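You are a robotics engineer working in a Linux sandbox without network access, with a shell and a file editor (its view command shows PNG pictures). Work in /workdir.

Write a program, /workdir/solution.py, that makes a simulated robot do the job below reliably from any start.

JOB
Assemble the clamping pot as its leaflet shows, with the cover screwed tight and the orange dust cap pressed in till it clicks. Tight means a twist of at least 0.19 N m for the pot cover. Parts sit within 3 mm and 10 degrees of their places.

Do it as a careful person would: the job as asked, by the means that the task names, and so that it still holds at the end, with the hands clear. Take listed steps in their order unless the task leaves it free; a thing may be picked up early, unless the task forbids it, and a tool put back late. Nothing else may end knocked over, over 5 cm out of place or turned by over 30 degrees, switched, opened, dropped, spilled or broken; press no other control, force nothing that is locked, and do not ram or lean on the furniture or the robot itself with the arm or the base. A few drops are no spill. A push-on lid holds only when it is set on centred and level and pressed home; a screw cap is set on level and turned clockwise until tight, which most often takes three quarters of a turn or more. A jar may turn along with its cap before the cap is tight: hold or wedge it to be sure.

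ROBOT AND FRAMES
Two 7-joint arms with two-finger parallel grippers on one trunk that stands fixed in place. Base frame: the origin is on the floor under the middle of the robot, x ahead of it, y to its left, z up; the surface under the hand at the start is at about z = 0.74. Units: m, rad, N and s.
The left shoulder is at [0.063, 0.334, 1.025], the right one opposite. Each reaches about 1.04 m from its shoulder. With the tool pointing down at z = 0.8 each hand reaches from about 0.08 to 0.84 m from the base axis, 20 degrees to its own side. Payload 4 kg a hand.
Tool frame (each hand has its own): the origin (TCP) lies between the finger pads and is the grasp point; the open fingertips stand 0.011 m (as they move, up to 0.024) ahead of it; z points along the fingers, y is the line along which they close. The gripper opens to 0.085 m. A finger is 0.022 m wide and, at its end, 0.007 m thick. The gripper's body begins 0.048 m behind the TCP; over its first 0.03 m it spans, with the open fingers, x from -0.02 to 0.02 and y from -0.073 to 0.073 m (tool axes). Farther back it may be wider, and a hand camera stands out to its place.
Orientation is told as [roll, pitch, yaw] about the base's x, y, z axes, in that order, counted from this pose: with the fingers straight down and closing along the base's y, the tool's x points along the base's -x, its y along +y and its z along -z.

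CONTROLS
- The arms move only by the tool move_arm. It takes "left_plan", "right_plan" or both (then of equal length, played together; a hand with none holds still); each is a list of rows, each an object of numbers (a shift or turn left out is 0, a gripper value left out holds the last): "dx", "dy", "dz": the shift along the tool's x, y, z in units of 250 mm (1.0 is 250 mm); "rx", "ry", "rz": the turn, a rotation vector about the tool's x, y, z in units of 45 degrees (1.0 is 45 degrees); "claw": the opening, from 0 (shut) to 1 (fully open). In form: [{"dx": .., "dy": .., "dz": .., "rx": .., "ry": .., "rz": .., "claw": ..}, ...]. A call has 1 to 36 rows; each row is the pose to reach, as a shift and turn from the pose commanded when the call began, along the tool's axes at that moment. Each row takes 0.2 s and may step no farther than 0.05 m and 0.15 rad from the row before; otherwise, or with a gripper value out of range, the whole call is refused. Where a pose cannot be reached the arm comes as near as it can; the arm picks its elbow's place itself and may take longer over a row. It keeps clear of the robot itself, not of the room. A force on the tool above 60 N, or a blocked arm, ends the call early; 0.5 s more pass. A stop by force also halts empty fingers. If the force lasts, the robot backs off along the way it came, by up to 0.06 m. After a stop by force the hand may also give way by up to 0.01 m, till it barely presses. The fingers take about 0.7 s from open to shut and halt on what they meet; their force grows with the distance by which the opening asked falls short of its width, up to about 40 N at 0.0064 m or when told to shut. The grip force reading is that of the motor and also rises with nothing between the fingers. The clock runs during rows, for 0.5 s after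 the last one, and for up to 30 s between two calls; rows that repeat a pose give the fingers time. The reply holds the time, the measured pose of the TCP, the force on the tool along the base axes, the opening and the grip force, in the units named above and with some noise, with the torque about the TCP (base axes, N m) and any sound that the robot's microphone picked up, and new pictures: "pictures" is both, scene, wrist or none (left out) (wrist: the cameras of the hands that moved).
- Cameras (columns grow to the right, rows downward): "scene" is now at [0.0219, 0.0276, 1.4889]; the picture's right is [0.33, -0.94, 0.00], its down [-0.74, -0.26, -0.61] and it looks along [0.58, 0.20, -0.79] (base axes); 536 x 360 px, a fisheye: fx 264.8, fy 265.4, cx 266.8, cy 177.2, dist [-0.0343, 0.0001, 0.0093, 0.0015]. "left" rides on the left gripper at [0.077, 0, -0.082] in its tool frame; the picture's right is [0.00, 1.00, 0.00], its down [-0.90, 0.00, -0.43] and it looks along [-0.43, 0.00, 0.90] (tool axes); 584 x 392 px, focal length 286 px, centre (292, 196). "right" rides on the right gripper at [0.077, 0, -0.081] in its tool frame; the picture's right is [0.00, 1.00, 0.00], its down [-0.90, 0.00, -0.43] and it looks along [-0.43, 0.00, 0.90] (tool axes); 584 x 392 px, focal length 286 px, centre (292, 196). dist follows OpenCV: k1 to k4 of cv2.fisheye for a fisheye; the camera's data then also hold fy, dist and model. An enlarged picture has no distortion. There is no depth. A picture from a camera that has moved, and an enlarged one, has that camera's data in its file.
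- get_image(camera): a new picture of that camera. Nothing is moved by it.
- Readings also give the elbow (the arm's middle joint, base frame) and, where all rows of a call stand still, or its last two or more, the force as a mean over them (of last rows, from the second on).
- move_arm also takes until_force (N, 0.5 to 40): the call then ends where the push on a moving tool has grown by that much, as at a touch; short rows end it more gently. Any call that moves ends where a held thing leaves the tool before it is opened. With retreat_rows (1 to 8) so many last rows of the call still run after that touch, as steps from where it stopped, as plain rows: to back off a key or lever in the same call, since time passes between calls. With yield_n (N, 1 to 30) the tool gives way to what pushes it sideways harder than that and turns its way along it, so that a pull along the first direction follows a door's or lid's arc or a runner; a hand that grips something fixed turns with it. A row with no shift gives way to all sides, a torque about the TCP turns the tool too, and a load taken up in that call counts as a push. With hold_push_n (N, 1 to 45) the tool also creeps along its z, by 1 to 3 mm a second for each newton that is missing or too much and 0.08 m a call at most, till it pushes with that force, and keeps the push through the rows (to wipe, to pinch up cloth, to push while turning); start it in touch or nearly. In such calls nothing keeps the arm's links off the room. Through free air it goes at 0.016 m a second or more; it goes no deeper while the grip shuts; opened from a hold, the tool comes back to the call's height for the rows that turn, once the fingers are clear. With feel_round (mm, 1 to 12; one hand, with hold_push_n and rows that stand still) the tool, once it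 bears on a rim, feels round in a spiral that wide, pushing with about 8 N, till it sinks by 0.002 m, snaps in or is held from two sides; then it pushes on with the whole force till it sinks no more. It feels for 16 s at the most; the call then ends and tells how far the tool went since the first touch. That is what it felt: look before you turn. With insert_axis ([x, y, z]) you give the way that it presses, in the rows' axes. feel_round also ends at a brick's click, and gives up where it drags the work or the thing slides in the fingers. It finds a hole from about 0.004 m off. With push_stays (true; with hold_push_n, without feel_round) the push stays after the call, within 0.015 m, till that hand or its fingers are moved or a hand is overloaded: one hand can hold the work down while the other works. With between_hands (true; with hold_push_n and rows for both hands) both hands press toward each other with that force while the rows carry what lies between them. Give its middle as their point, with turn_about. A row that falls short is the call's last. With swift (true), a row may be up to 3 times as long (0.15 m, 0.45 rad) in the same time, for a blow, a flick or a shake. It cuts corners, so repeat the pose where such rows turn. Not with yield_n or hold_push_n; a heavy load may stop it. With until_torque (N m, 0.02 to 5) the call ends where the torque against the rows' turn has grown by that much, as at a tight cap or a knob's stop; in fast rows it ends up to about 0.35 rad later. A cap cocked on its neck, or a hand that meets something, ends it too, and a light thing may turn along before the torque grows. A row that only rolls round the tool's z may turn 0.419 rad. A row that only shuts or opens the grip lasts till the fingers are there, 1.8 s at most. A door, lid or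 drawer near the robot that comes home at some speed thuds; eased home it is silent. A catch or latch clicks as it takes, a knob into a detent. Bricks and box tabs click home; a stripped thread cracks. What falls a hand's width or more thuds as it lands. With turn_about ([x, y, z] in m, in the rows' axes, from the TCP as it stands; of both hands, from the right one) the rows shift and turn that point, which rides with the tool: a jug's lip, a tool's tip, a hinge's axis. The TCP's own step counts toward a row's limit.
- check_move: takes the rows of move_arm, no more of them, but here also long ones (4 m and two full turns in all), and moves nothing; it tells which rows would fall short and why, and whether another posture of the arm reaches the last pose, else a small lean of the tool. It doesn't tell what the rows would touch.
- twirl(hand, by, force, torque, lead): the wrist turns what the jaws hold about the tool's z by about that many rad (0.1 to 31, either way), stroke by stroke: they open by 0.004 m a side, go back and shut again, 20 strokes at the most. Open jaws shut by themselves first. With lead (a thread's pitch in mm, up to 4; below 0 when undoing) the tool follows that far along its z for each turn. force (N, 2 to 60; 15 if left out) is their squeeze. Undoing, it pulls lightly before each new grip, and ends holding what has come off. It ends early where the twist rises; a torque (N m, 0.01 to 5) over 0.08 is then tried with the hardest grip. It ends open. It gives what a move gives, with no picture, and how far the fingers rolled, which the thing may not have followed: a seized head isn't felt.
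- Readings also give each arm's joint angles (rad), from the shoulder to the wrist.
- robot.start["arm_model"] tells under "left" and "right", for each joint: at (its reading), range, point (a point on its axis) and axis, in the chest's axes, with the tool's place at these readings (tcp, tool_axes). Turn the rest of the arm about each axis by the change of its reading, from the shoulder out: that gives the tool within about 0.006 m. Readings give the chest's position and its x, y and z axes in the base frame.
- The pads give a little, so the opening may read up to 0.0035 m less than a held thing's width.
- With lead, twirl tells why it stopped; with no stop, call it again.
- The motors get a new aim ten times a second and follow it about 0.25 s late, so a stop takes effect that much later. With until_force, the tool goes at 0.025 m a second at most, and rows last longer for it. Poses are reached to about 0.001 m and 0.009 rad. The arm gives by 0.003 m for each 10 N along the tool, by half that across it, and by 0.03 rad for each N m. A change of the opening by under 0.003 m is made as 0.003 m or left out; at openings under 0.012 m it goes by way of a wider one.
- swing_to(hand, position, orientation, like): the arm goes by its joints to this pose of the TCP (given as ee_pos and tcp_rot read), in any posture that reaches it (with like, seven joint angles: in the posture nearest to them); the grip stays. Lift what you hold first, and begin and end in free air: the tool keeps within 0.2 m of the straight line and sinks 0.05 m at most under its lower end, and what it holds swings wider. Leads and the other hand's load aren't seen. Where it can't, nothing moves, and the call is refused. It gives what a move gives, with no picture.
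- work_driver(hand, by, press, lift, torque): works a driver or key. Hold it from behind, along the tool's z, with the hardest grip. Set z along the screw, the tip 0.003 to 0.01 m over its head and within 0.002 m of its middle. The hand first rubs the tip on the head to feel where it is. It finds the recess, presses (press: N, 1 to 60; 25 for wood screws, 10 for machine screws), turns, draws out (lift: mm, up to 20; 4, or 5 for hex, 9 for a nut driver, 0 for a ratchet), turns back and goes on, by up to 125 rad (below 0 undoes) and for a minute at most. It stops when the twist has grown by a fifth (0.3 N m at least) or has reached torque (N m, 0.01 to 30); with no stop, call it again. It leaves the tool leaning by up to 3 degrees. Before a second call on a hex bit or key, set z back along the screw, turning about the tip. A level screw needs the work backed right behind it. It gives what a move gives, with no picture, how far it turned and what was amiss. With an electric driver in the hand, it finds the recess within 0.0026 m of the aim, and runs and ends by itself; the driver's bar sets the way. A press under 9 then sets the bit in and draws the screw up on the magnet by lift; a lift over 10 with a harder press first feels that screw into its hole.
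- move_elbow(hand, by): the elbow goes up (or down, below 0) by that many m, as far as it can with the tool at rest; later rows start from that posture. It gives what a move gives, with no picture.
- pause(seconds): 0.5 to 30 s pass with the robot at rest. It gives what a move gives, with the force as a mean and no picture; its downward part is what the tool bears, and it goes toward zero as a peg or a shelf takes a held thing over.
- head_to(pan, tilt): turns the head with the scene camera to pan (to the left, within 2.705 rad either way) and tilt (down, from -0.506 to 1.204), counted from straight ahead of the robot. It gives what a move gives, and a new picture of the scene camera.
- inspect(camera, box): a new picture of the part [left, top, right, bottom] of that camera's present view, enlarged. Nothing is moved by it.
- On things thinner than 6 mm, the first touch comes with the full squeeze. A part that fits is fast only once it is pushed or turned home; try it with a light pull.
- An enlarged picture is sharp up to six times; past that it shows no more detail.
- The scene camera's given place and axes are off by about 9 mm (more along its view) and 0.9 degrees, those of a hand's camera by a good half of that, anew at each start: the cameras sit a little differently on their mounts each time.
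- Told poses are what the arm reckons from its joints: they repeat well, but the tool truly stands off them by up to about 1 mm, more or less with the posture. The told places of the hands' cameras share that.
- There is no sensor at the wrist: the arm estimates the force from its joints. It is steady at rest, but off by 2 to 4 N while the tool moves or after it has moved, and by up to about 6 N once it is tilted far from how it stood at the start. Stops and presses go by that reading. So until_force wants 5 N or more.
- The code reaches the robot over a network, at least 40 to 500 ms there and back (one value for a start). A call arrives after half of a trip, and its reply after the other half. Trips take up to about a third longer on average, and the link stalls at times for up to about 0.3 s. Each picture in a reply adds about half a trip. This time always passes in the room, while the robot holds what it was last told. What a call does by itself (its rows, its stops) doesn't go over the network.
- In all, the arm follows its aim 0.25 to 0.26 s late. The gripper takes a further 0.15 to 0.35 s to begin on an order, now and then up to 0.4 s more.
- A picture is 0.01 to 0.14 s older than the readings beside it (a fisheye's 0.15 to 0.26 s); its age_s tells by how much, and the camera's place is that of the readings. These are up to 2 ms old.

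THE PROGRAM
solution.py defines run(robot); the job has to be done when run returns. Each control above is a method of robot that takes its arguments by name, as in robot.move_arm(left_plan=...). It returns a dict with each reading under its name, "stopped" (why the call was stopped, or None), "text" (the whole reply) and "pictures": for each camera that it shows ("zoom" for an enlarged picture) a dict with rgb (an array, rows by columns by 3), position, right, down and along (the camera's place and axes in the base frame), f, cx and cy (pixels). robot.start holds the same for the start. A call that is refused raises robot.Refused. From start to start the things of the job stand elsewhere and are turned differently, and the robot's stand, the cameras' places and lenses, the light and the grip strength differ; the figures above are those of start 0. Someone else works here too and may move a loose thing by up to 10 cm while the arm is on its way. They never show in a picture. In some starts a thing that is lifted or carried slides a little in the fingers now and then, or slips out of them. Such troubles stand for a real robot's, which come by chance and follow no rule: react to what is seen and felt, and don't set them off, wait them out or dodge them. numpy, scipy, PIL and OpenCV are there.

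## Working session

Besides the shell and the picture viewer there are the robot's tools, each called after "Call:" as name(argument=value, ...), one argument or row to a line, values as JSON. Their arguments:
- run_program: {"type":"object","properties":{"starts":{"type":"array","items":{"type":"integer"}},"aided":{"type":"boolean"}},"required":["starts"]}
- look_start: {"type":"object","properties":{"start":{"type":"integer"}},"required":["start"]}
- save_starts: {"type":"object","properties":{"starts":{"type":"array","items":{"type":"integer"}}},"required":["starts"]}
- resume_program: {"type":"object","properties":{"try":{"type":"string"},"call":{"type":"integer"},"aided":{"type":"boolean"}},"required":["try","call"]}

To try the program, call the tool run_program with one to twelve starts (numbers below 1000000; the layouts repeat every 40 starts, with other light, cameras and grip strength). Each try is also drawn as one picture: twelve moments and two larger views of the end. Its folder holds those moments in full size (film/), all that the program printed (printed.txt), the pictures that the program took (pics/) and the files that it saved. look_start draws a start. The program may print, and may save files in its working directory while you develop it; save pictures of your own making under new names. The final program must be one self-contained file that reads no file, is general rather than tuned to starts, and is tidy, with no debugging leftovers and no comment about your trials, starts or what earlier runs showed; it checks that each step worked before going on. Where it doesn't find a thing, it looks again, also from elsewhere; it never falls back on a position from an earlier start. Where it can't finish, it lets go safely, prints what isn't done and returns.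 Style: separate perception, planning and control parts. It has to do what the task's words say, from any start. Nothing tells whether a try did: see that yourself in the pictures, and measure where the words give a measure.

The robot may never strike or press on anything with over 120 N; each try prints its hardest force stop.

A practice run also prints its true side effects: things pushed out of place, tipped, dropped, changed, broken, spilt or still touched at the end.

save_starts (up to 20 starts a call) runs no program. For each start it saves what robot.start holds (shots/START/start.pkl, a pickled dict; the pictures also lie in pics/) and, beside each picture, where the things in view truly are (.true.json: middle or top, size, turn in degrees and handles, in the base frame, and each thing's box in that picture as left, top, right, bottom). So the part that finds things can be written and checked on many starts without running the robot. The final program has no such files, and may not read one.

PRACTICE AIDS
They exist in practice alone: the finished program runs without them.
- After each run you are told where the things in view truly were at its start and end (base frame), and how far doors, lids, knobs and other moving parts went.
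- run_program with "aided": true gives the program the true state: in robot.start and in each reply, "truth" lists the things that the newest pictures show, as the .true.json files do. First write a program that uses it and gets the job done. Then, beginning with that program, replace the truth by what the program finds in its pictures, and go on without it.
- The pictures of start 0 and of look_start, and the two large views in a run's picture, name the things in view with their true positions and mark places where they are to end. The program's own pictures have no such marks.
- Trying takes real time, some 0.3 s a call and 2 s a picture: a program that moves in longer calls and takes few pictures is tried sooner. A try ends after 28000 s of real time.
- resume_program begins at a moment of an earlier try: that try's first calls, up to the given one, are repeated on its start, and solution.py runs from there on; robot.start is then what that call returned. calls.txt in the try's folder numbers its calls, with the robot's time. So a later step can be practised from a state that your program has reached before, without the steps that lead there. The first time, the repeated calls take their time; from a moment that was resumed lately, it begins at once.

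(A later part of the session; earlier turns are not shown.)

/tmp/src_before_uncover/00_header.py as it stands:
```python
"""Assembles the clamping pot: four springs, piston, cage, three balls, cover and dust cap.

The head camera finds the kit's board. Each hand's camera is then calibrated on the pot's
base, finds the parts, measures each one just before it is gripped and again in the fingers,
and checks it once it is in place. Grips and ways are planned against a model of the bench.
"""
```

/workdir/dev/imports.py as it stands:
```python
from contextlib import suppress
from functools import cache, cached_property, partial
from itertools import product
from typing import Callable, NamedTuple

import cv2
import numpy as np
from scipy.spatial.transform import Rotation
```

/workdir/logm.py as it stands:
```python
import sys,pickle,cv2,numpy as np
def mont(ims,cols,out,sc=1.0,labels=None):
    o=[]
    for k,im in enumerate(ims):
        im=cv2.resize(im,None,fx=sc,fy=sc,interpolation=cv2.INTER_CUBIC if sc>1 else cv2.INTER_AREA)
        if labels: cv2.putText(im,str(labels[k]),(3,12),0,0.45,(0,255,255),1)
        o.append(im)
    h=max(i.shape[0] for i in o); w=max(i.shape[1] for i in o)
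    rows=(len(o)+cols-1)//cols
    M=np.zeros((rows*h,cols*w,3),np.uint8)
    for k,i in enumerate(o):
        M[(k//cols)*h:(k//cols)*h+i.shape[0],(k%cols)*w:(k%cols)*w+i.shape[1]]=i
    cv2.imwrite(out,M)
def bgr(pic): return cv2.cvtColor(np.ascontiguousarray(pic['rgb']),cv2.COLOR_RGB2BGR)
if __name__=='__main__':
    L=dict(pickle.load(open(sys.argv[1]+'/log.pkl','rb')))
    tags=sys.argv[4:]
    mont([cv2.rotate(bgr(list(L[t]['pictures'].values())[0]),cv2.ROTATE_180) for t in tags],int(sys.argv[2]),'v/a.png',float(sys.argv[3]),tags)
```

View /workdir/v/a.png

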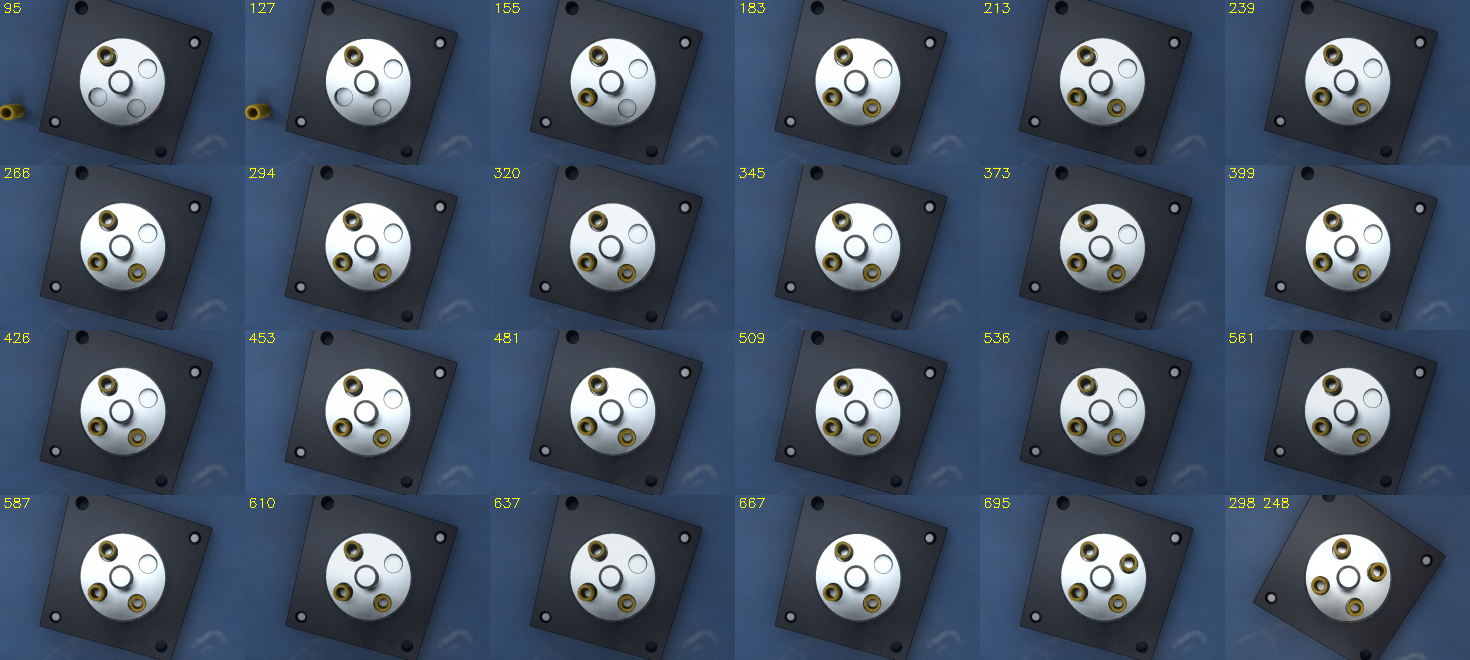

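View /workdir/v/b.png

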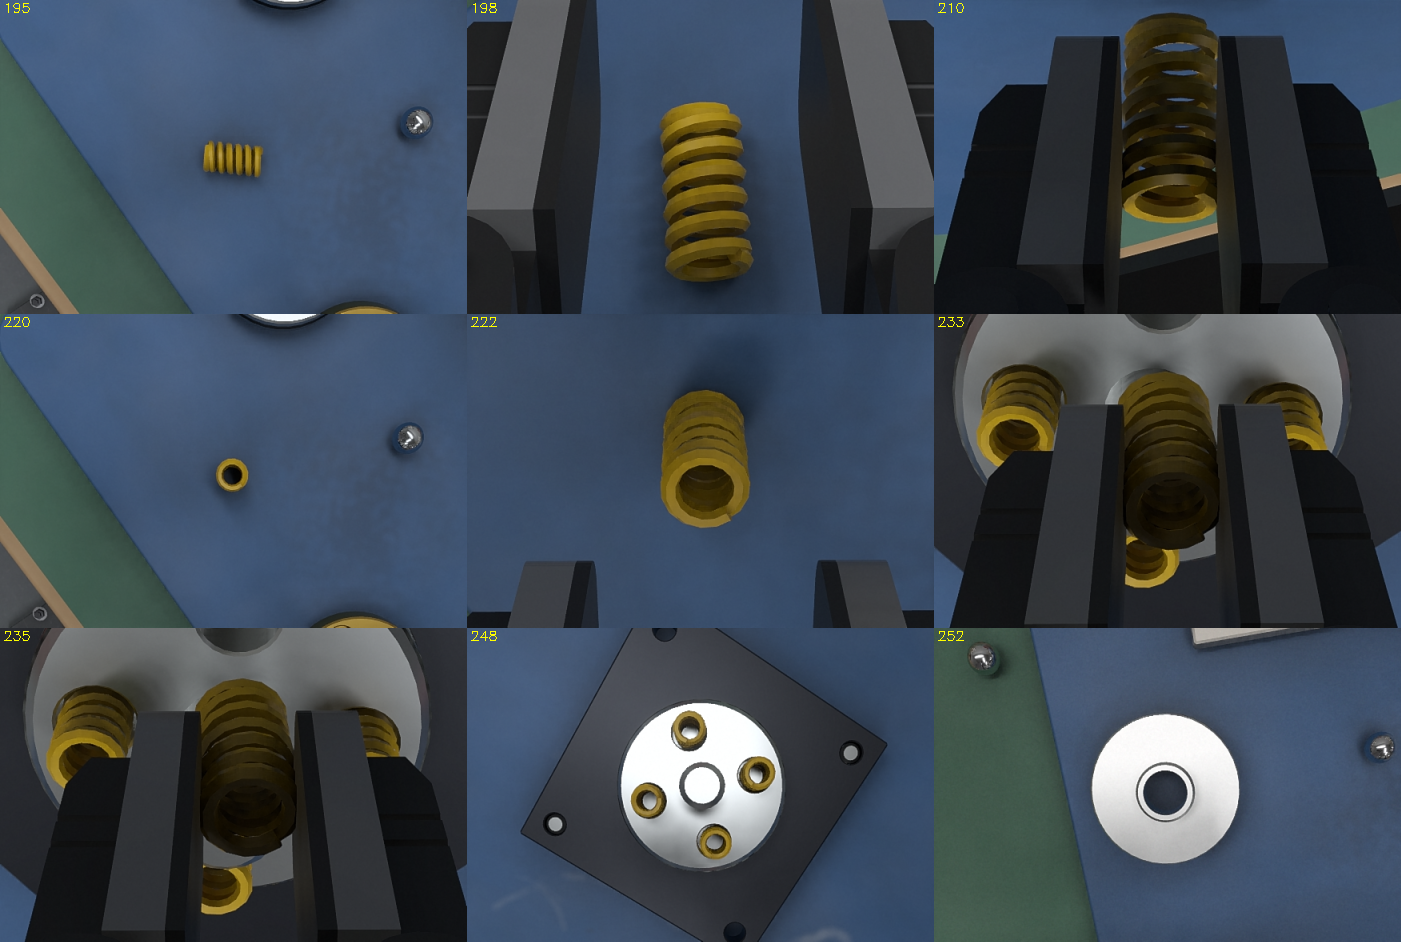

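```bash
cd /workdir && cat src/25_finding.py
```

```text
# ======================================================================================
# Perception: finding the board and the parts
# ======================================================================================


def find_board(view):
    """The rough pose of the base, from the blue board in a picture of the head camera."""
    top = TopView(view, BOARD_TOP, 4 * MM, bounds=((0.1, -1.0), (1.3, 1.0)))
    blue = (has_colour(top.rgb, BLUE) & top.valid).astype(np.uint8)
    outline = largest_patch(top, cv2.morphologyEx(blue, cv2.MORPH_OPEN, np.ones((3, 3))))
    if outline is None:
        return None
    middle, sides, degrees = cv2.minAreaRect(outline)
    if not np.allclose(sorted(sides), 2 * np.array(BOARD_SLAB.half), atol=0.04):
        return None
    axes = turn(UP * wrap(np.radians(degrees + 90 * (sides[0] > sides[1])), np.pi))
    return Pose([*middle, BOARD_TOP] - axes @ [*BOARD_SLAB.at, 0], axes)


def find_leaflet(view, base):
    """Steps that cover the leaflet, which leans back behind the board, in the base's axes."""
    top = TopView(view, TABLE_TOP, 4 * MM, bounds=(base.p[:2] + (0.08, -0.6), base.p[:2] + (0.3, 0.3)))
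    paper = (has_colour(top.rgb, GREY) & top.valid & (top.rgb.min(-1) > 110)).astype(np.uint8)
    outline = largest_patch(top, cv2.morphologyEx(paper, cv2.MORPH_CLOSE, np.ones((5, 5))))
    if outline is None or np.ptp(outline[:, 1]) < 0.15:
        return []
    foremost = [(outline[outline[:, 1] == y, 0].min(), y, 0.0) for y in np.unique(outline[:, 1])]
    front = base.local(foremost)

    def on_line(yaw):
        beyond = front @ heading(yaw)
        return front[abs(beyond - np.median(beyond)) < 5 * MM]

    yaw = max(np.arange(-0.6, 0.6, 0.02), key=lambda yaw: len(on_line(yaw)))
    foot = on_line(yaw) @ turn(UP * yaw)
    half = 0.05, LEAFLET_WIDTH - np.ptp(foot[:, 1]) / 2
    middle = np.array([foot[:, 0].mean() + half[0], foot[:, 1].min() + np.ptp(foot[:, 1]) / 2, 0])
    return [
        Prism(0.0, LEAFLET_HEIGHT * (k + 1) / 5, 0.0, half, (turn(UP * yaw) @ (middle + [0.024 * k, 0, 0]))[:2], yaw)
        for k in range(5)
    ]


def largest_patch(top, mask):
    """The outline (x, y) of the largest patch of a mask, or None."""
    outlines = cv2.findContours(mask, cv2.RETR_EXTERNAL, cv2.CHAIN_APPROX_NONE)[0]
    if not outlines:
        return None
    columns, rows = max(outlines, key=cv2.contourArea)[:, 0].T
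    return top.points[rows, columns, :2].astype(np.float32)


def gains_by_board(view, rough):
    """The colour gains for a view of the base, from the board round it."""
    top = TopView(view, BOARD_TOP, 2 * MM)
    distance = np.linalg.norm(top.points - rough.p, axis=-1)
    return colour_gains(top.rgb[top.valid & (distance > 0.085) & (distance < 0.11)], BOARD_COLOUR)


def find_base(view, rough):
    """The pose of the base as one close view shows it, or None."""
    top = TopView(view, BOARD_TOP + 22 * MM, MM)
    score = top.ring_likeness([32 * MM], 1.2 * MM) * top.mean(has_colour(top.rgb, GREY), 35 * MM, 50 * MM)
    bosses = [view.along_ray(point, point[2] + depth * MM)
              for point, depth in product(top.peaks(score, 0.25, 0.03, most=2), (0, -12, 12))]
    spread = [5 * MM, 5 * MM, 0.01, 0.015, 0.015, 0.05]
    fits = [fit_pose([view], BASE, Pose(boss - UP * 22 * MM, rough.R), spread, 4 * MM) for boss in bosses]
    pose, quality = max(fits, key=lambda fit: fit[1], default=(None, 0))
    return pose if quality > 0.6 else None


def calibrate(views, poses):
    """Finds how a hand's camera sits askew on its mount, from views of the base taken all round.

    `poses` are the poses of the base that the single views show. Returns the correction of
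    the camera, the pose of the base, and the share of its edges that the views then confirm.
    """
    guess = Pose(np.mean([pose.p for pose in poses], axis=0), turn(UP * poses[0].yaw)).at_height(BOARD_TOP)
    spread = [5 * MM, 5 * MM, 0.01, 0.01, 0.01, 0.01, 0.03, 0.03, 0.1]

    def unpack(values):
        return Pose(values[:3], turn(values[3:6])), guess @ Pose([*values[6:8], 0], turn(UP * values[8]))

    def misses(values):
        skew, base = unpack(values)
        return np.concatenate([found.misses((found.view.camera @ skew).inverse() @ base) for found in matches])

    values = np.zeros(9)
    for reach, tolerance in [(0.5, 20), (0.5, 2), (2, 0.7), (1, 0.3), (0.5, 0.2)]:
        matches = [match(view, BASE, pose, reach * MM) for view, pose in zip(views, poses)]
        values = solve(misses, values, spread, tolerance * MM)
        skew, base = unpack(values)
        if tolerance < 10:
            poses = [view.camera @ (view.camera @ skew).inverse() @ base for view in views]
    return skew, base, np.mean([agreement(view, BASE, pose) for view, pose in zip(views, poses)])


class Sighting:
    """A part, and where it was last seen or put."""

    def __init__(self, part, pose, quality=1.0):
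        self.part, self.pose, self.quality = part, pose, quality

    def solids(self):
        return [prism.placed(self.pose) for prism in self.part.body]

    @property
    def lies(self):
        return self.part in FALLEN_TILTS and self.pose.tilt > np.pi / 4


class Bench:
    """What is known about the work place: its fixed things, the loose parts and the fitted ones.

    `clutter` stands for foreign things round the part in work, `misses` for grips that came to nothing,
    `blanks` for places where a close look didn't bear out a sighting.
    """

    def __init__(self, base, walls):
        self.base, self.walls = base, walls
        self.loose, self.fitted, self.clutter, self.misses, self.blanks = [], [], [], [], []

    def with_moved(self, seen, there):
        """The bench as it would be with one loose part elsewhere."""
        bench = Bench(self.base, self.walls)
        bench.loose, bench.fitted = [other for other in self.loose if other is not seen] + [there], self.fitted
        return bench

    def riders(self, seen):
        """The loose parts that lie on a disc, except balls that are in the cage's pockets already."""
        pockets = [seen.pose @ seat for seat in BALL_SEATS] if seen.part is CAGE else []
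        return [
            other for other in self.loose
            if other is not seen and not seen.part.small and gap(other.pose.p, seen.pose.p) < seen.part.radius
            and not (other.part is BALL and any(sits_in(other, pocket) for pocket in pockets))
        ]

    def neighbours(self, seen):
        """The loose parts that may be in the way of a grip on a part, nearest first."""
        room = {other: gap(other.pose.p, seen.pose.p) - other.part.radius - seen.part.radius for other in self.loose}
        return sorted((other for other in self.loose if other is not seen and room[other] < 0.025), key=room.get)

    def misses_like(self, tool):
        """How many grips with the tool at about this pose came to nothing."""
        return sum(gap(tool.p, miss.p) < 0.02 and abs(tool.R[:, 1] @ miss.R[:, 1]) > 0.8 for miss in self.misses)

    def remove(self, seen):
        """Forgets a loose part that is taken away, with all that it carries."""
        self.loose = [other for other in self.loose if gap(other.pose.p, seen.pose.p) > 0.9 * seen.part.radius]

    def note_fitted(self, seen, seat):
        """Counts a loose part as fitted, level in its seat."""
        axes = turn(UP * seen.pose.yaw) if seen.part is CAGE else seat.R
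        self.loose.remove(seen)
        self.fitted.append(Sighting(seen.part, Pose(seen.pose.p, axes).at_height(seat.p[2])))

    def solids(self, without=None, clutter=True):
        fixed = placed(BOARD.body + BASE.body + self.walls, self.base) + (self.clutter if clutter else [])
        return fixed + [prism for seen in self.loose + self.fitted if seen is not without for prism in seen.solids()]

    def support(self, points, part):
        """The height of the surface that would bear a part with its middle over these points."""
        discs = [seen for seen in self.loose + self.fitted if not seen.part.small and seen.part is not part]
        bearers = [(BOARD, self.base), (BASE, self.base)] + [(seen.part, seen.pose) for seen in discs if part.small]
        level = np.full(np.shape(points)[:-1], TABLE_TOP)
        for shape, pose in bearers:
            tops = [np.where(solid.aside(points) < 0, solid.high, 0) for solid in placed(shape.body, pose)]
            surface = np.max(tops, axis=0)
            for hollow in placed(shape.hollows, pose) if part.small else []:
                surface = np.where(hollow.aside(points) < -3.5 * MM, hollow.low, surface)
            level = np.maximum(level, surface)
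        return level

    def resting(self, view, point, part, axes=np.eye(3), above=0.0):
        """The pose of a part at rest whose middle, or a point `above` it, is seen at `point`."""
        levels = np.arange(TABLE_TOP + 0.1, TABLE_TOP - 2 * MM, -MM)
        ray = np.array([view.along_ray(point, z) for z in levels + part.stance(axes) + above])
        first = np.argmax(self.support(ray, part) > levels - 0.5 * MM)
        return Pose(ray[first] - UP * above, axes)

    def update(self, view, level=BOARD_TOP):
        """Replaces what was known about the loose parts in a view by what it shows."""
        self.loose = [seen for seen in self.loose if not view.shows(seen.pose.p, seen.part.radius + 0.012)]
        shown = []
        for finder in (find_discs, find_springs, find_balls):
            for seen in finder(view, self, level):
                refuted = seen.quality < 0.7 and sum(gap(seen.pose.p, blank) < 5 * MM for blank in self.blanks) > 1
                if refuted or any(same_thing(view, seen, other) for other in shown):
                    continue
                shown.append(seen)
                if not any(other.part is seen.part and same_thing(view, seen, other) for other in self.fitted):
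                    self.loose = [other for other in self.loose if not same_thing(view, seen, other)] + [seen]
        return [seen for seen in shown if seen in self.loose]


def placed(prisms, pose):
    return [prism.placed(pose) for prism in prisms]


def same_thing(view, seen, other):
    """Whether two sightings are alike in size and lie on one line of sight."""
    smaller, larger = sorted((seen.part.radius, other.part.radius))
    apart = gap(view.along_ray(seen.pose.p, other.pose.p[2]), other.pose.p)
    return larger < 1.5 * smaller and apart < 1.4 * smaller


# For each disc: the height of its face, the circles on it, its colour, where that shows (mm), and the least fit.
DISC_LOOKS = {
    CAGE: (5.5, [28.4, 12], BRASS, (13, 27), 0.6),
    PISTON: (2.5, [28.4], GREY, (13, 26), 0.75),
    COVER: (35, [25, 10.2], GREY, (12, 23), 0.6),
    CAP: (0, [15], ORANGE, (0, 12), 0.6),
}


def find_discs(view, bench, level):
    """Finds the cage, the piston, the cover and the dust cap by their round edges."""
    found = find_fallen_cap(view, bench, level)
    for part, (face, radii, colour, band, least) in DISC_LOOKS.items():
        top = TopView(view, level + part.half_height + face * MM, 0.8 * MM)
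        tinted = top.mean(has_colour(top.rgb, colour), *np.multiply(band, MM)) > (0.15 if part is CAGE else 0.7)
        score = top.ring_likeness(np.multiply(radii, MM), 1.5 * MM) * tinted
        for point in top.peaks(score, 0.2, part.radius, most=3):
            guess = Pose(point - UP * face * MM, cage_axes(top, point) if part is CAGE else None)
            pose, quality = fit_leaning([view], part, guess, [6 * MM, 6 * MM, 8 * MM], 4 * MM)
            if quality > least and view.shows(pose.p, part.radius / 2):
                found.append(Sighting(part, pose, quality))
    return sorted(found, key=lambda seen: (seen.part is not CAGE, -seen.quality))


def cage_axes(top, middle):
    """How the cage with its middle here is turned, by where its three pockets are."""
    pockets = top.ring_likeness([6.8 * MM], MM)
    turns = [turn(UP * yaw) for yaw in np.arange(0, 2 * np.pi / 3, 0.04)]
    places = np.array([[middle + axes @ seat.p for seat in BALL_SEATS] for axes in turns])
    return turns[np.argmax(top.read(pockets, places).sum(1))]


CAP_ATTITUDES = [np.eye(3)] + [tipped(tilt, k * np.pi / 15) for tilt, k in product(FALLEN_TILTS[CAP], range(30))]


def find_fallen_cap(view, bench, level):
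    """Finds the dust cap lying on its side, by the shape of an orange patch and then by its edges."""
    top, orange = TopView(view, level + 14 * MM, MM), has_colour(view.rgb, ORANGE)
    for point in top.peaks(top.mean(has_colour(top.rgb, ORANGE), 0, 17 * MM), 0.45, 0.03, most=1):
        spread = [MM, MM, MM, 0.05, 0.05, 0.1]
        pose, quality, overlap = fit_patch(view, bench, CAP, orange, point, CAP_ATTITUDES, 6, spread)
        seen = Sighting(CAP, pose, quality)
        if seen.lies and quality > 0.4 and overlap > 0.8 and view.shows(pose.p, CAP.radius):
            return [seen]
    return []


SPRING_ATTITUDES = [np.eye(3)] + [tipped(np.pi / 2, k * np.pi / 12) for k in range(12)]
LEANING_ATTITUDES = [tipped(tilt, k * np.pi / 8) for tilt, k in product((0.5, 0.75, 1.0, 1.25), range(16))]


def find_springs(view, bench, level):
    """Finds the springs, standing, lying or leaning, by the shape of the yellow patches."""
    _, labels = cv2.connectedComponents(view.yellow)
    cut_off = np.r_[labels[0], labels[-1], labels[:, 0], labels[:, -1]]
    yellow = view.yellow & ~np.isin(labels, cut_off)
    for seen in bench.loose + bench.fitted:
        if seen.part is CAGE:
            yellow[view.silhouette(seen.pose.apply(CAGE.surface), MM) > 0] = 0
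    found = []
    for _ in range(10):
        _, labels, stats, middles = cv2.connectedComponentsWithStats(yellow)
        if len(stats) < 2:
            break
        patch = 1 + np.argmax(stats[1:, cv2.CC_STAT_AREA])
        point = view.ground_point(middles[patch], level + 0.01)
        if stats[patch, cv2.CC_STAT_AREA] < (6 * MM * view.scale(point)) ** 2:
            break
        fit_among = partial(fit_patch, view, bench, SPRING, yellow, point)
        pose, quality, overlap = fit_among(SPRING_ATTITUDES, 1, [3 * MM, 3 * MM, MM, 0.03, 0.03, 0.2])
        if quality < 0.55 and gap(view.camera.p, point) < 0.06:
            leaning = fit_among(LEANING_ATTITUDES, 6, [2 * MM, 2 * MM, MM, 0.15, 0.15, 0.2])
            if leaning[0].tilt > 0.4 and leaning[1] > quality + 0.3:
                pose, quality, overlap = leaning
        if overlap + quality > 0.6:
            found.append(Sighting(SPRING, pose, quality))
            yellow[view.silhouette(pose.apply(SPRING.surface), MM) > 0] = 0
        else:
            yellow[labels == patch] = 0
    return found


def fit_patch(view, bench, part, mask, point, attitudes, most, spread):
    """Fits a part to the patch of a mask at a point, from the attitudes that cover it best.

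    Returns the pose, the quality of the fit and the overlap with the patch.
    """
    guesses = [slide(view, bench, part, mask, bench.resting(view, point, part, axes)) for axes in attitudes]
    guesses = sorted(guesses, key=lambda pair: -pair[1])[:most]
    fits = [(*fit_pose([view], part, guess, spread, 1.5 * MM), overlap) for guess, overlap in guesses]
    return max(fits, key=lambda fit: fit[1] + 2 * fit[2])


def slide(view, bench, part, mask, pose):
    """Slides a part's silhouette to where it best covers a mask; returns pose and overlap."""
    body, halo = (np.max([view.silhouette(pose.apply(rims), by) for rims in part.rims], axis=0) for by in (0, 2 * MM))
    bore = part is SPRING and np.logical_and(*(view.silhouette(pose.apply(circle(3.5, z)[0]), 0) for z in (-11, 11)))
    middle, reach = tuple(np.round(view.project(pose.p))), int((part.radius + 0.01) * view.scale(pose.p))
    pattern = cv2.getRectSubPix(np.float32(2.0 * body - halo - 2.0 * bore), (2 * reach + 1,) * 2, middle)
    window = cv2.getRectSubPix(np.float32(mask), (4 * reach + 1,) * 2, middle)
    _, overlap, _, corner = cv2.minMaxLoc(cv2.matchTemplate(window, pattern, cv2.TM_CCORR))
    point = view.ground_point(view.project(pose.p) + corner - reach, pose.p[2])
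    return bench.resting(view, point, part, pose.R), overlap / max(np.sum(pattern > 0), 1)


def find_balls(view, bench, level):
    """Finds the balls: a glint in the middle of a grey, round patch."""
    top = TopView(view, level + BALL.radius, 0.5 * MM)
    whiteness = top.rgb.min(-1)
    glint = top.mean(whiteness, 0, 1.1 * MM)
    around = cv2.dilate(glint, np.uint8(abs(abs(top.spots(4 * MM)) - 3.9 * MM) < 0.3 * MM))
    rounded = cv2.dilate(top.ring_likeness([4.6 * MM, 6 * MM], 0.5 * MM), np.ones((7, 7))) > 0.33
    grey = (top.mean(has_colour(top.rgb, GREY), 1.5 * MM, 3.2 * MM) > 0.85) & (glint > 120)
    pins = bench.base.apply(np.c_[PINS, [11.4, 11.4]] * MM)
    found = []
    for point in top.peaks((glint - around) / (glint + 30) * rounded * grey, 0.17, 8 * MM):
        if all(gap(view.along_ray(point, pin[2]), pin) > 4 * MM for pin in pins):
            guess = bench.resting(view, point, BALL)
            pose, quality = fit_pose([view], BALL, guess, [2 * MM, 2 * MM, 0, 0, 0, 0], 1.5 * MM)
            if quality > 0.35:
                found.append(Sighting(BALL, bench.resting(view, pose.p, BALL), quality))
    return found


def centre_ball(view, middle, along, across):
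    """Shifts a ball by up to two vectors, either way, to where its contour shows best; returns place and contrast."""
    steps = np.linspace(-1, 1, 33)
    places = np.array([middle + a * along + b * across for a, b in product(steps, steps)])
    facing = circle(1, 0)[0] @ turn(arc_between(UP, unit(view.camera.p - middle))).T
    inner, outer = (sample(view.bright, view.project(places[:, None] + radius * facing)) for radius in (5.4, 6.5))
    contrast = np.tanh(np.linalg.norm(inner - outer, axis=-1) / 30).mean(1)
    return places[contrast.argmax()], float(contrast.max())


def find_tucked_ball(view, bench, point):
    """Finds a ball in the shade near a point, in a view from low down: a grey glint in a dark disc."""
    size = view.scale(point) * MM
    tones = cv2.GaussianBlur(view.bright, (0, 0), 1.2 * size)
    whiteness = tones.min(-1)
    peaks = (whiteness == cv2.dilate(whiteness, np.ones((int(6 * size),) * 2))) & (np.ptp(tones, axis=-1) < 22)
    ring, found = circle(8.5, 0)[:1, :, :2] / MM * size, []
    for row, column in np.argwhere(peaks):
        glint = whiteness[row, column] - np.percentile(sample(whiteness, ring + [column, row]), 80)
        middle = view.ground_point([column, row], TABLE_TOP + BALL.radius)
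        if glint > 20 and gap(middle, point) < 0.09:
            ahead = heading(bearing(middle - view.camera.p))
            middle, contrast = centre_ball(view, middle, 10 * MM * ahead, 4 * MM * cross(UP, ahead))
            if contrast > 0.55 and bench.support(middle, BALL) == TABLE_TOP and view.shows(middle, BALL.radius):
                found.append(Sighting(BALL, Pose(middle), contrast))
    return max(found, key=lambda seen: seen.quality, default=None)


def find_clutter(view, bench, seen):
    """Boxes that fence off the red and the bright grey things on the table round a part."""
    bounds = seen.pose.p[:2] - seen.part.radius - 0.04, seen.pose.p[:2] + seen.part.radius + 0.04
    top = TopView(view, TABLE_TOP + 12 * MM, MM, bounds)
    foreign = top.valid & (has_colour(top.rgb, RED) | has_colour(top.rgb, GREY) & (top.rgb.min(-1) > 130))
    for solid in bench.solids(clutter=False):
        foreign &= solid.aside(top.points) > 3 * MM
    points, boxes = top.points[cv2.morphologyEx(np.uint8(foreign), cv2.MORPH_OPEN, np.ones((4, 4))) > 0], []
    while len(points) and len(boxes) < 5:
        nearest = points[np.argmin(np.linalg.norm((points - seen.pose.p)[:, :2], axis=1))]
        away = bearing(nearest - seen.pose.p)
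        middle = nearest + 0.01 * heading(away)
        boxes.append(Prism(TABLE_TOP, TABLE_TOP + 22 * MM, 0.0, (0.01, 0.015), middle[:2], away))
        points = points[boxes[-1].aside(points) > 2 * MM]
    return boxes


def measure(from_above, close_up, bench, seen):
    """Refines a sighting from two directions. A part that is all but level on its support is made so."""
    part, views = seen.part, [from_above, close_up]
    spread = [3 * MM, 3 * MM, 4 * MM]
    if part.small:
        tilt = 0.15 if part is SPRING else 0.0
        pose, _ = fit_pose(views, part, seen.pose, [*spread, tilt, tilt, 0.1], 2.5 * MM)
    else:
        pose, _ = fit_leaning(views, part, seen.pose, spread, 2.5 * MM)
    axis = -pose.axis if pose.axis[2] < 0 else pose.axis
    level = unit(axis * [1, 1, 0]) if seen.lies else UP
    flat = Pose(pose.p, turn(arc_between(axis, level)) @ pose.R)
    flat = flat.at_height(float(bench.support(pose.p, part)) + part.stance(flat.R))
    if np.linalg.norm(axis - level) < (0.12 if part.small else 0.07) and abs(flat.p[2] - pose.p[2]) < 3 * MM:
        pose, _ = fit_pose(views, part, flat, [2 * MM, 2 * MM, 0, 0, 0, 0.1], MM)
    near, quality = fit_pose([close_up], part, pose, [MM, MM, 0, 0, 0, 0], MM)
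    return Sighting(part, Pose((pose.p + near.p) / 2, pose.R), quality)


def measure_in_hand(view, part, tool, held):
    """Where a part sits in the fingers, given where it was gripped; also returns the fit's quality."""
    gripped = tool @ held
    if part is BALL:
        middle, contrast = centre_ball(view, gripped.p, 5 * MM * tool.R[:, 0], 2.5 * MM * tool.R[:, 1])
        return Pose(tool.local(middle), held.R), contrast

    def best_fit(guesses, spread, reach):
        fits = [fit_pose([view], part, guess, spread, reach, tool.R) for guess in guesses]
        return max(fits, key=lambda fit: fit[1] - 20 * np.linalg.norm(fit[0].p - gripped.p))

    beside = [gripped.shifted(tool.R[:, :2] @ corner * 1.2 * MM) for corner in CORNERS]
    pose, quality = best_fit([gripped] + beside, [0.7 * MM, 0.7 * MM, 0.1 * MM, 0, 0, 0], 1.5 * MM)
    if quality < 0.75:
        sunk = [Pose(gripped.p - UP * depth * MM, turn(tilt * tool.R[:, 1]) @ gripped.R)
                for depth, tilt in product((0, 4, 8), (0, 0.3, -0.3))]
        slid, better = best_fit(sunk, [1.2 * MM, 1.2 * MM, 4 * MM, 0, 0.15, 0], 3 * MM)
        if better > quality + 0.2:
            pose, quality = slid, better
    return tool.inverse() @ pose, quality


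def height_over(view, part, seat):
    """How high a part stands over its seat, from a slanting view; None if it isn't seen there."""
    spread = [0.3 * MM, 0.3 * MM, 4 * MM, 0.05, 0.05, 0]
    fits = [fit_pose([view], part, seat.raised(by * MM), spread, 2.5 * MM) for by in (0, 4)]
    pose, quality = max(fits, key=lambda fit: fit[1])
    return pose.p[2] - seat.p[2] if quality > 0.4 else None


def between_pads(held):
    """A pose in the tool's axes as the closing pads leave it: centred and square between them."""
    square = turn(arc_between(held.axis, unit(held.axis * [1, 0, 1])))
    return Pose(held.p * [1, 0, 1], square @ held.R)


def sits_in(seen, seat):
    """Whether a part seen from above is in a seat."""
    askew = abs(wrap(seen.pose.yaw - seat.yaw, 2 * np.pi / 3)) if seen.part is CAGE else 0.0
    return gap(seen.pose.p, seat.p) < 2.6 * MM and seen.pose.tilt < 0.12 and askew < 0.14
```

```bash
cd /workdir && cat build.sh; cat dev/rv.py; ls dev; ./build.sh
```

```text
#!/bin/bash
cd /workdir
{ cat src/00_header.py dev/imports.py; for f in src/[1-9]*.py; do [ $f = src/10_geometry.py ] && printf '\n' || printf '\n\n'; cat $f; done; [ "$1" = final ] || cat dev/wrap.py; } > solution.py
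python -c "import ast;ast.parse(open('/workdir/solution.py').read())" && wc -l solution.py
"""load views.pkl of a run"""
import sys,os,pickle,glob; sys.path.insert(0,'/workdir'); sys.path.insert(0,'/workdir/dev')
for _f in ['/workdir/dev/imports.py']+sorted(glob.glob('/workdir/src/[1-9]*.py')):
    exec(compile(open(_f).read(),_f,'exec'))
from logm import mont
PARTS={p.name:p for p in (SPRING,PISTON,CAGE,BALL,COVER,CAP)}
NAMES={SPRING:'die spring',PISTON:'pot piston',CAGE:'ball cage',BALL:'steel ball',COVER:'pot cover',CAP:'dust cap'}
def rundir(r):
    if os.path.isdir(r): return r
    a,b=r.split('_'); return '/workdir/runs/%03d_start%s'%(int(a),b)
def load(r):
    out={}
    for d in pickle.load(open(rundir(r)+'/views.pkl','rb')):
        v=View.__new__(View); v.camera=Pose(*d['cam']); v.focal=d['focal']; v.middle=d['middle']; v.fisheye=None
        v.rgb=cv2.imdecode(d['jpg'],1).astype(np.float32); v.size=np.array(v.rgb.shape[1::-1]); v.d=d; v.tool=Pose(*d['tool']); out[d['n']]=v
    return out
def overlay(view,items,sc=1,im=None,col=(0,0,255)):
    if im is None: im=cv2.resize(np.clip(view.rgb,0,255).astype(np.uint8)[...,::-1],None,fx=sc,fy=sc,interpolation=cv2.INTER_CUBIC)
    for shape,pose in items:
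        for u in (view.project(pose.apply(shape.outline(pose,view.camera.p)[0]))+.5)*sc-.5:
            if abs(u).max()<5000: cv2.circle(im,(int(u[0]*16),int(u[1]*16)),12,col,-1,cv2.LINE_AA,4)
    return im
if __name__=='__main__':
    cols,sc=int(sys.argv[1]),float(sys.argv[2]); ims=[];lab=[]; plain='-p' in sys.argv
    for a in sys.argv[3:]:
        if a=='-p': continue
        if '_' in a: V=load(a); r=a; continue
        v=V[int(a)]; ims.append(overlay(v,[] if plain else [(PARTS[n],Pose(p,R)) for n,p,R in v.d['items']],sc)); lab.append(r+' '+a)
    mont(ims,cols,'/workdir/v/a.png',1.0,lab)
allv.sh
arm0.py
base.py
cal.pkl
chk.py
collect.py
data.py
e1.py
e10.py
e11.py
e12.py
e13.py
e14.py
e15.py
e16.py
e17.py
e2.py
e3.py
e4.py
e5.py
e6.py
e7.py
e8.py
e9.py
ed.py
imports.py
inh.py
last.py
mk_resume.py
reach.py
rv.py
show.py
t_base.py
t_base2.py
t_base3.py
t_cap.py
t_cast.py
t_false.py
t_find.py
t_hand.py
t_lean.py
t_plan.py
t_push.py
wrap.py
2182 solution.py
```

Call:
run_program(
  starts=[300],
)

```text
start 300: the program ran to its end; ended at 691 s after 329 calls; force stops 0; side effects: none; picture: runs/076_start300/film.png
truly, at the start (base frame, m): die spring middle [0.588, -0.037, 0.759], turned 168.0 degrees; die spring middle [0.567, 0.038, 0.759], turned -114.0 degrees; die spring middle [0.569, 0.156, 0.759], turned -172.0 degrees; die spring middle [0.736, 0.021, 0.751], turned -33.0 degrees; pot piston middle [0.498, 0.137, 0.756], turned -11.0 degrees; ball cage middle [0.524, -0.025, 0.753], turned 51.0 degrees; steel ball middle [0.621, -0.05, 0.754], turned -145.0 degrees; steel ball middle [0.686, -0.077, 0.754], turned -68.0 degrees; steel ball middle [0.494, -0.103, 0.754], turned -94.0 degrees; pot cover middle [0.644,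 -0.419, 0.783], turned -70.0 degrees; dust cap middle [0.548, -0.318, 0.761], turned 83.0 degrees; clamping pot base middle [0.6, -0.18, 0.772], turned -90.0 degrees; pot kit board middle [0.57, -0.18, 0.75], turned -90.0 degrees; leaflet middle [0.899, -0.349, 0.873], turned -87.0 degrees; sliding jaw middle [0.66, 0.328, 0.751], turned 92.0 degrees
truly, at the end (base frame, m): die spring middle [0.615, -0.165, 0.772], turned 176.0 degrees; die spring middle [0.585, -0.164, 0.772], turned -155.0 degrees; die spring middle [0.616, -0.195, 0.772], turned 108.0 degrees; die spring middle [0.585, -0.195, 0.772], turned -23.0 degrees; pot piston middle [0.6, -0.18, 0.791], turned -21.0 degrees; ball cage middle [0.6, -0.18, 0.799], turned 30.0 degrees; steel ball middle [0.59, -0.197, 0.804], turned -142.0 degrees; steel ball middle [0.59, -0.162, 0.804], turned -94.0 degrees; pot cover middle [0.6, -0.18, 0.795], turned -71.0 degrees; dust cap middle [0.6, -0.18, 0.835], turned 92.0 degrees
clean
```

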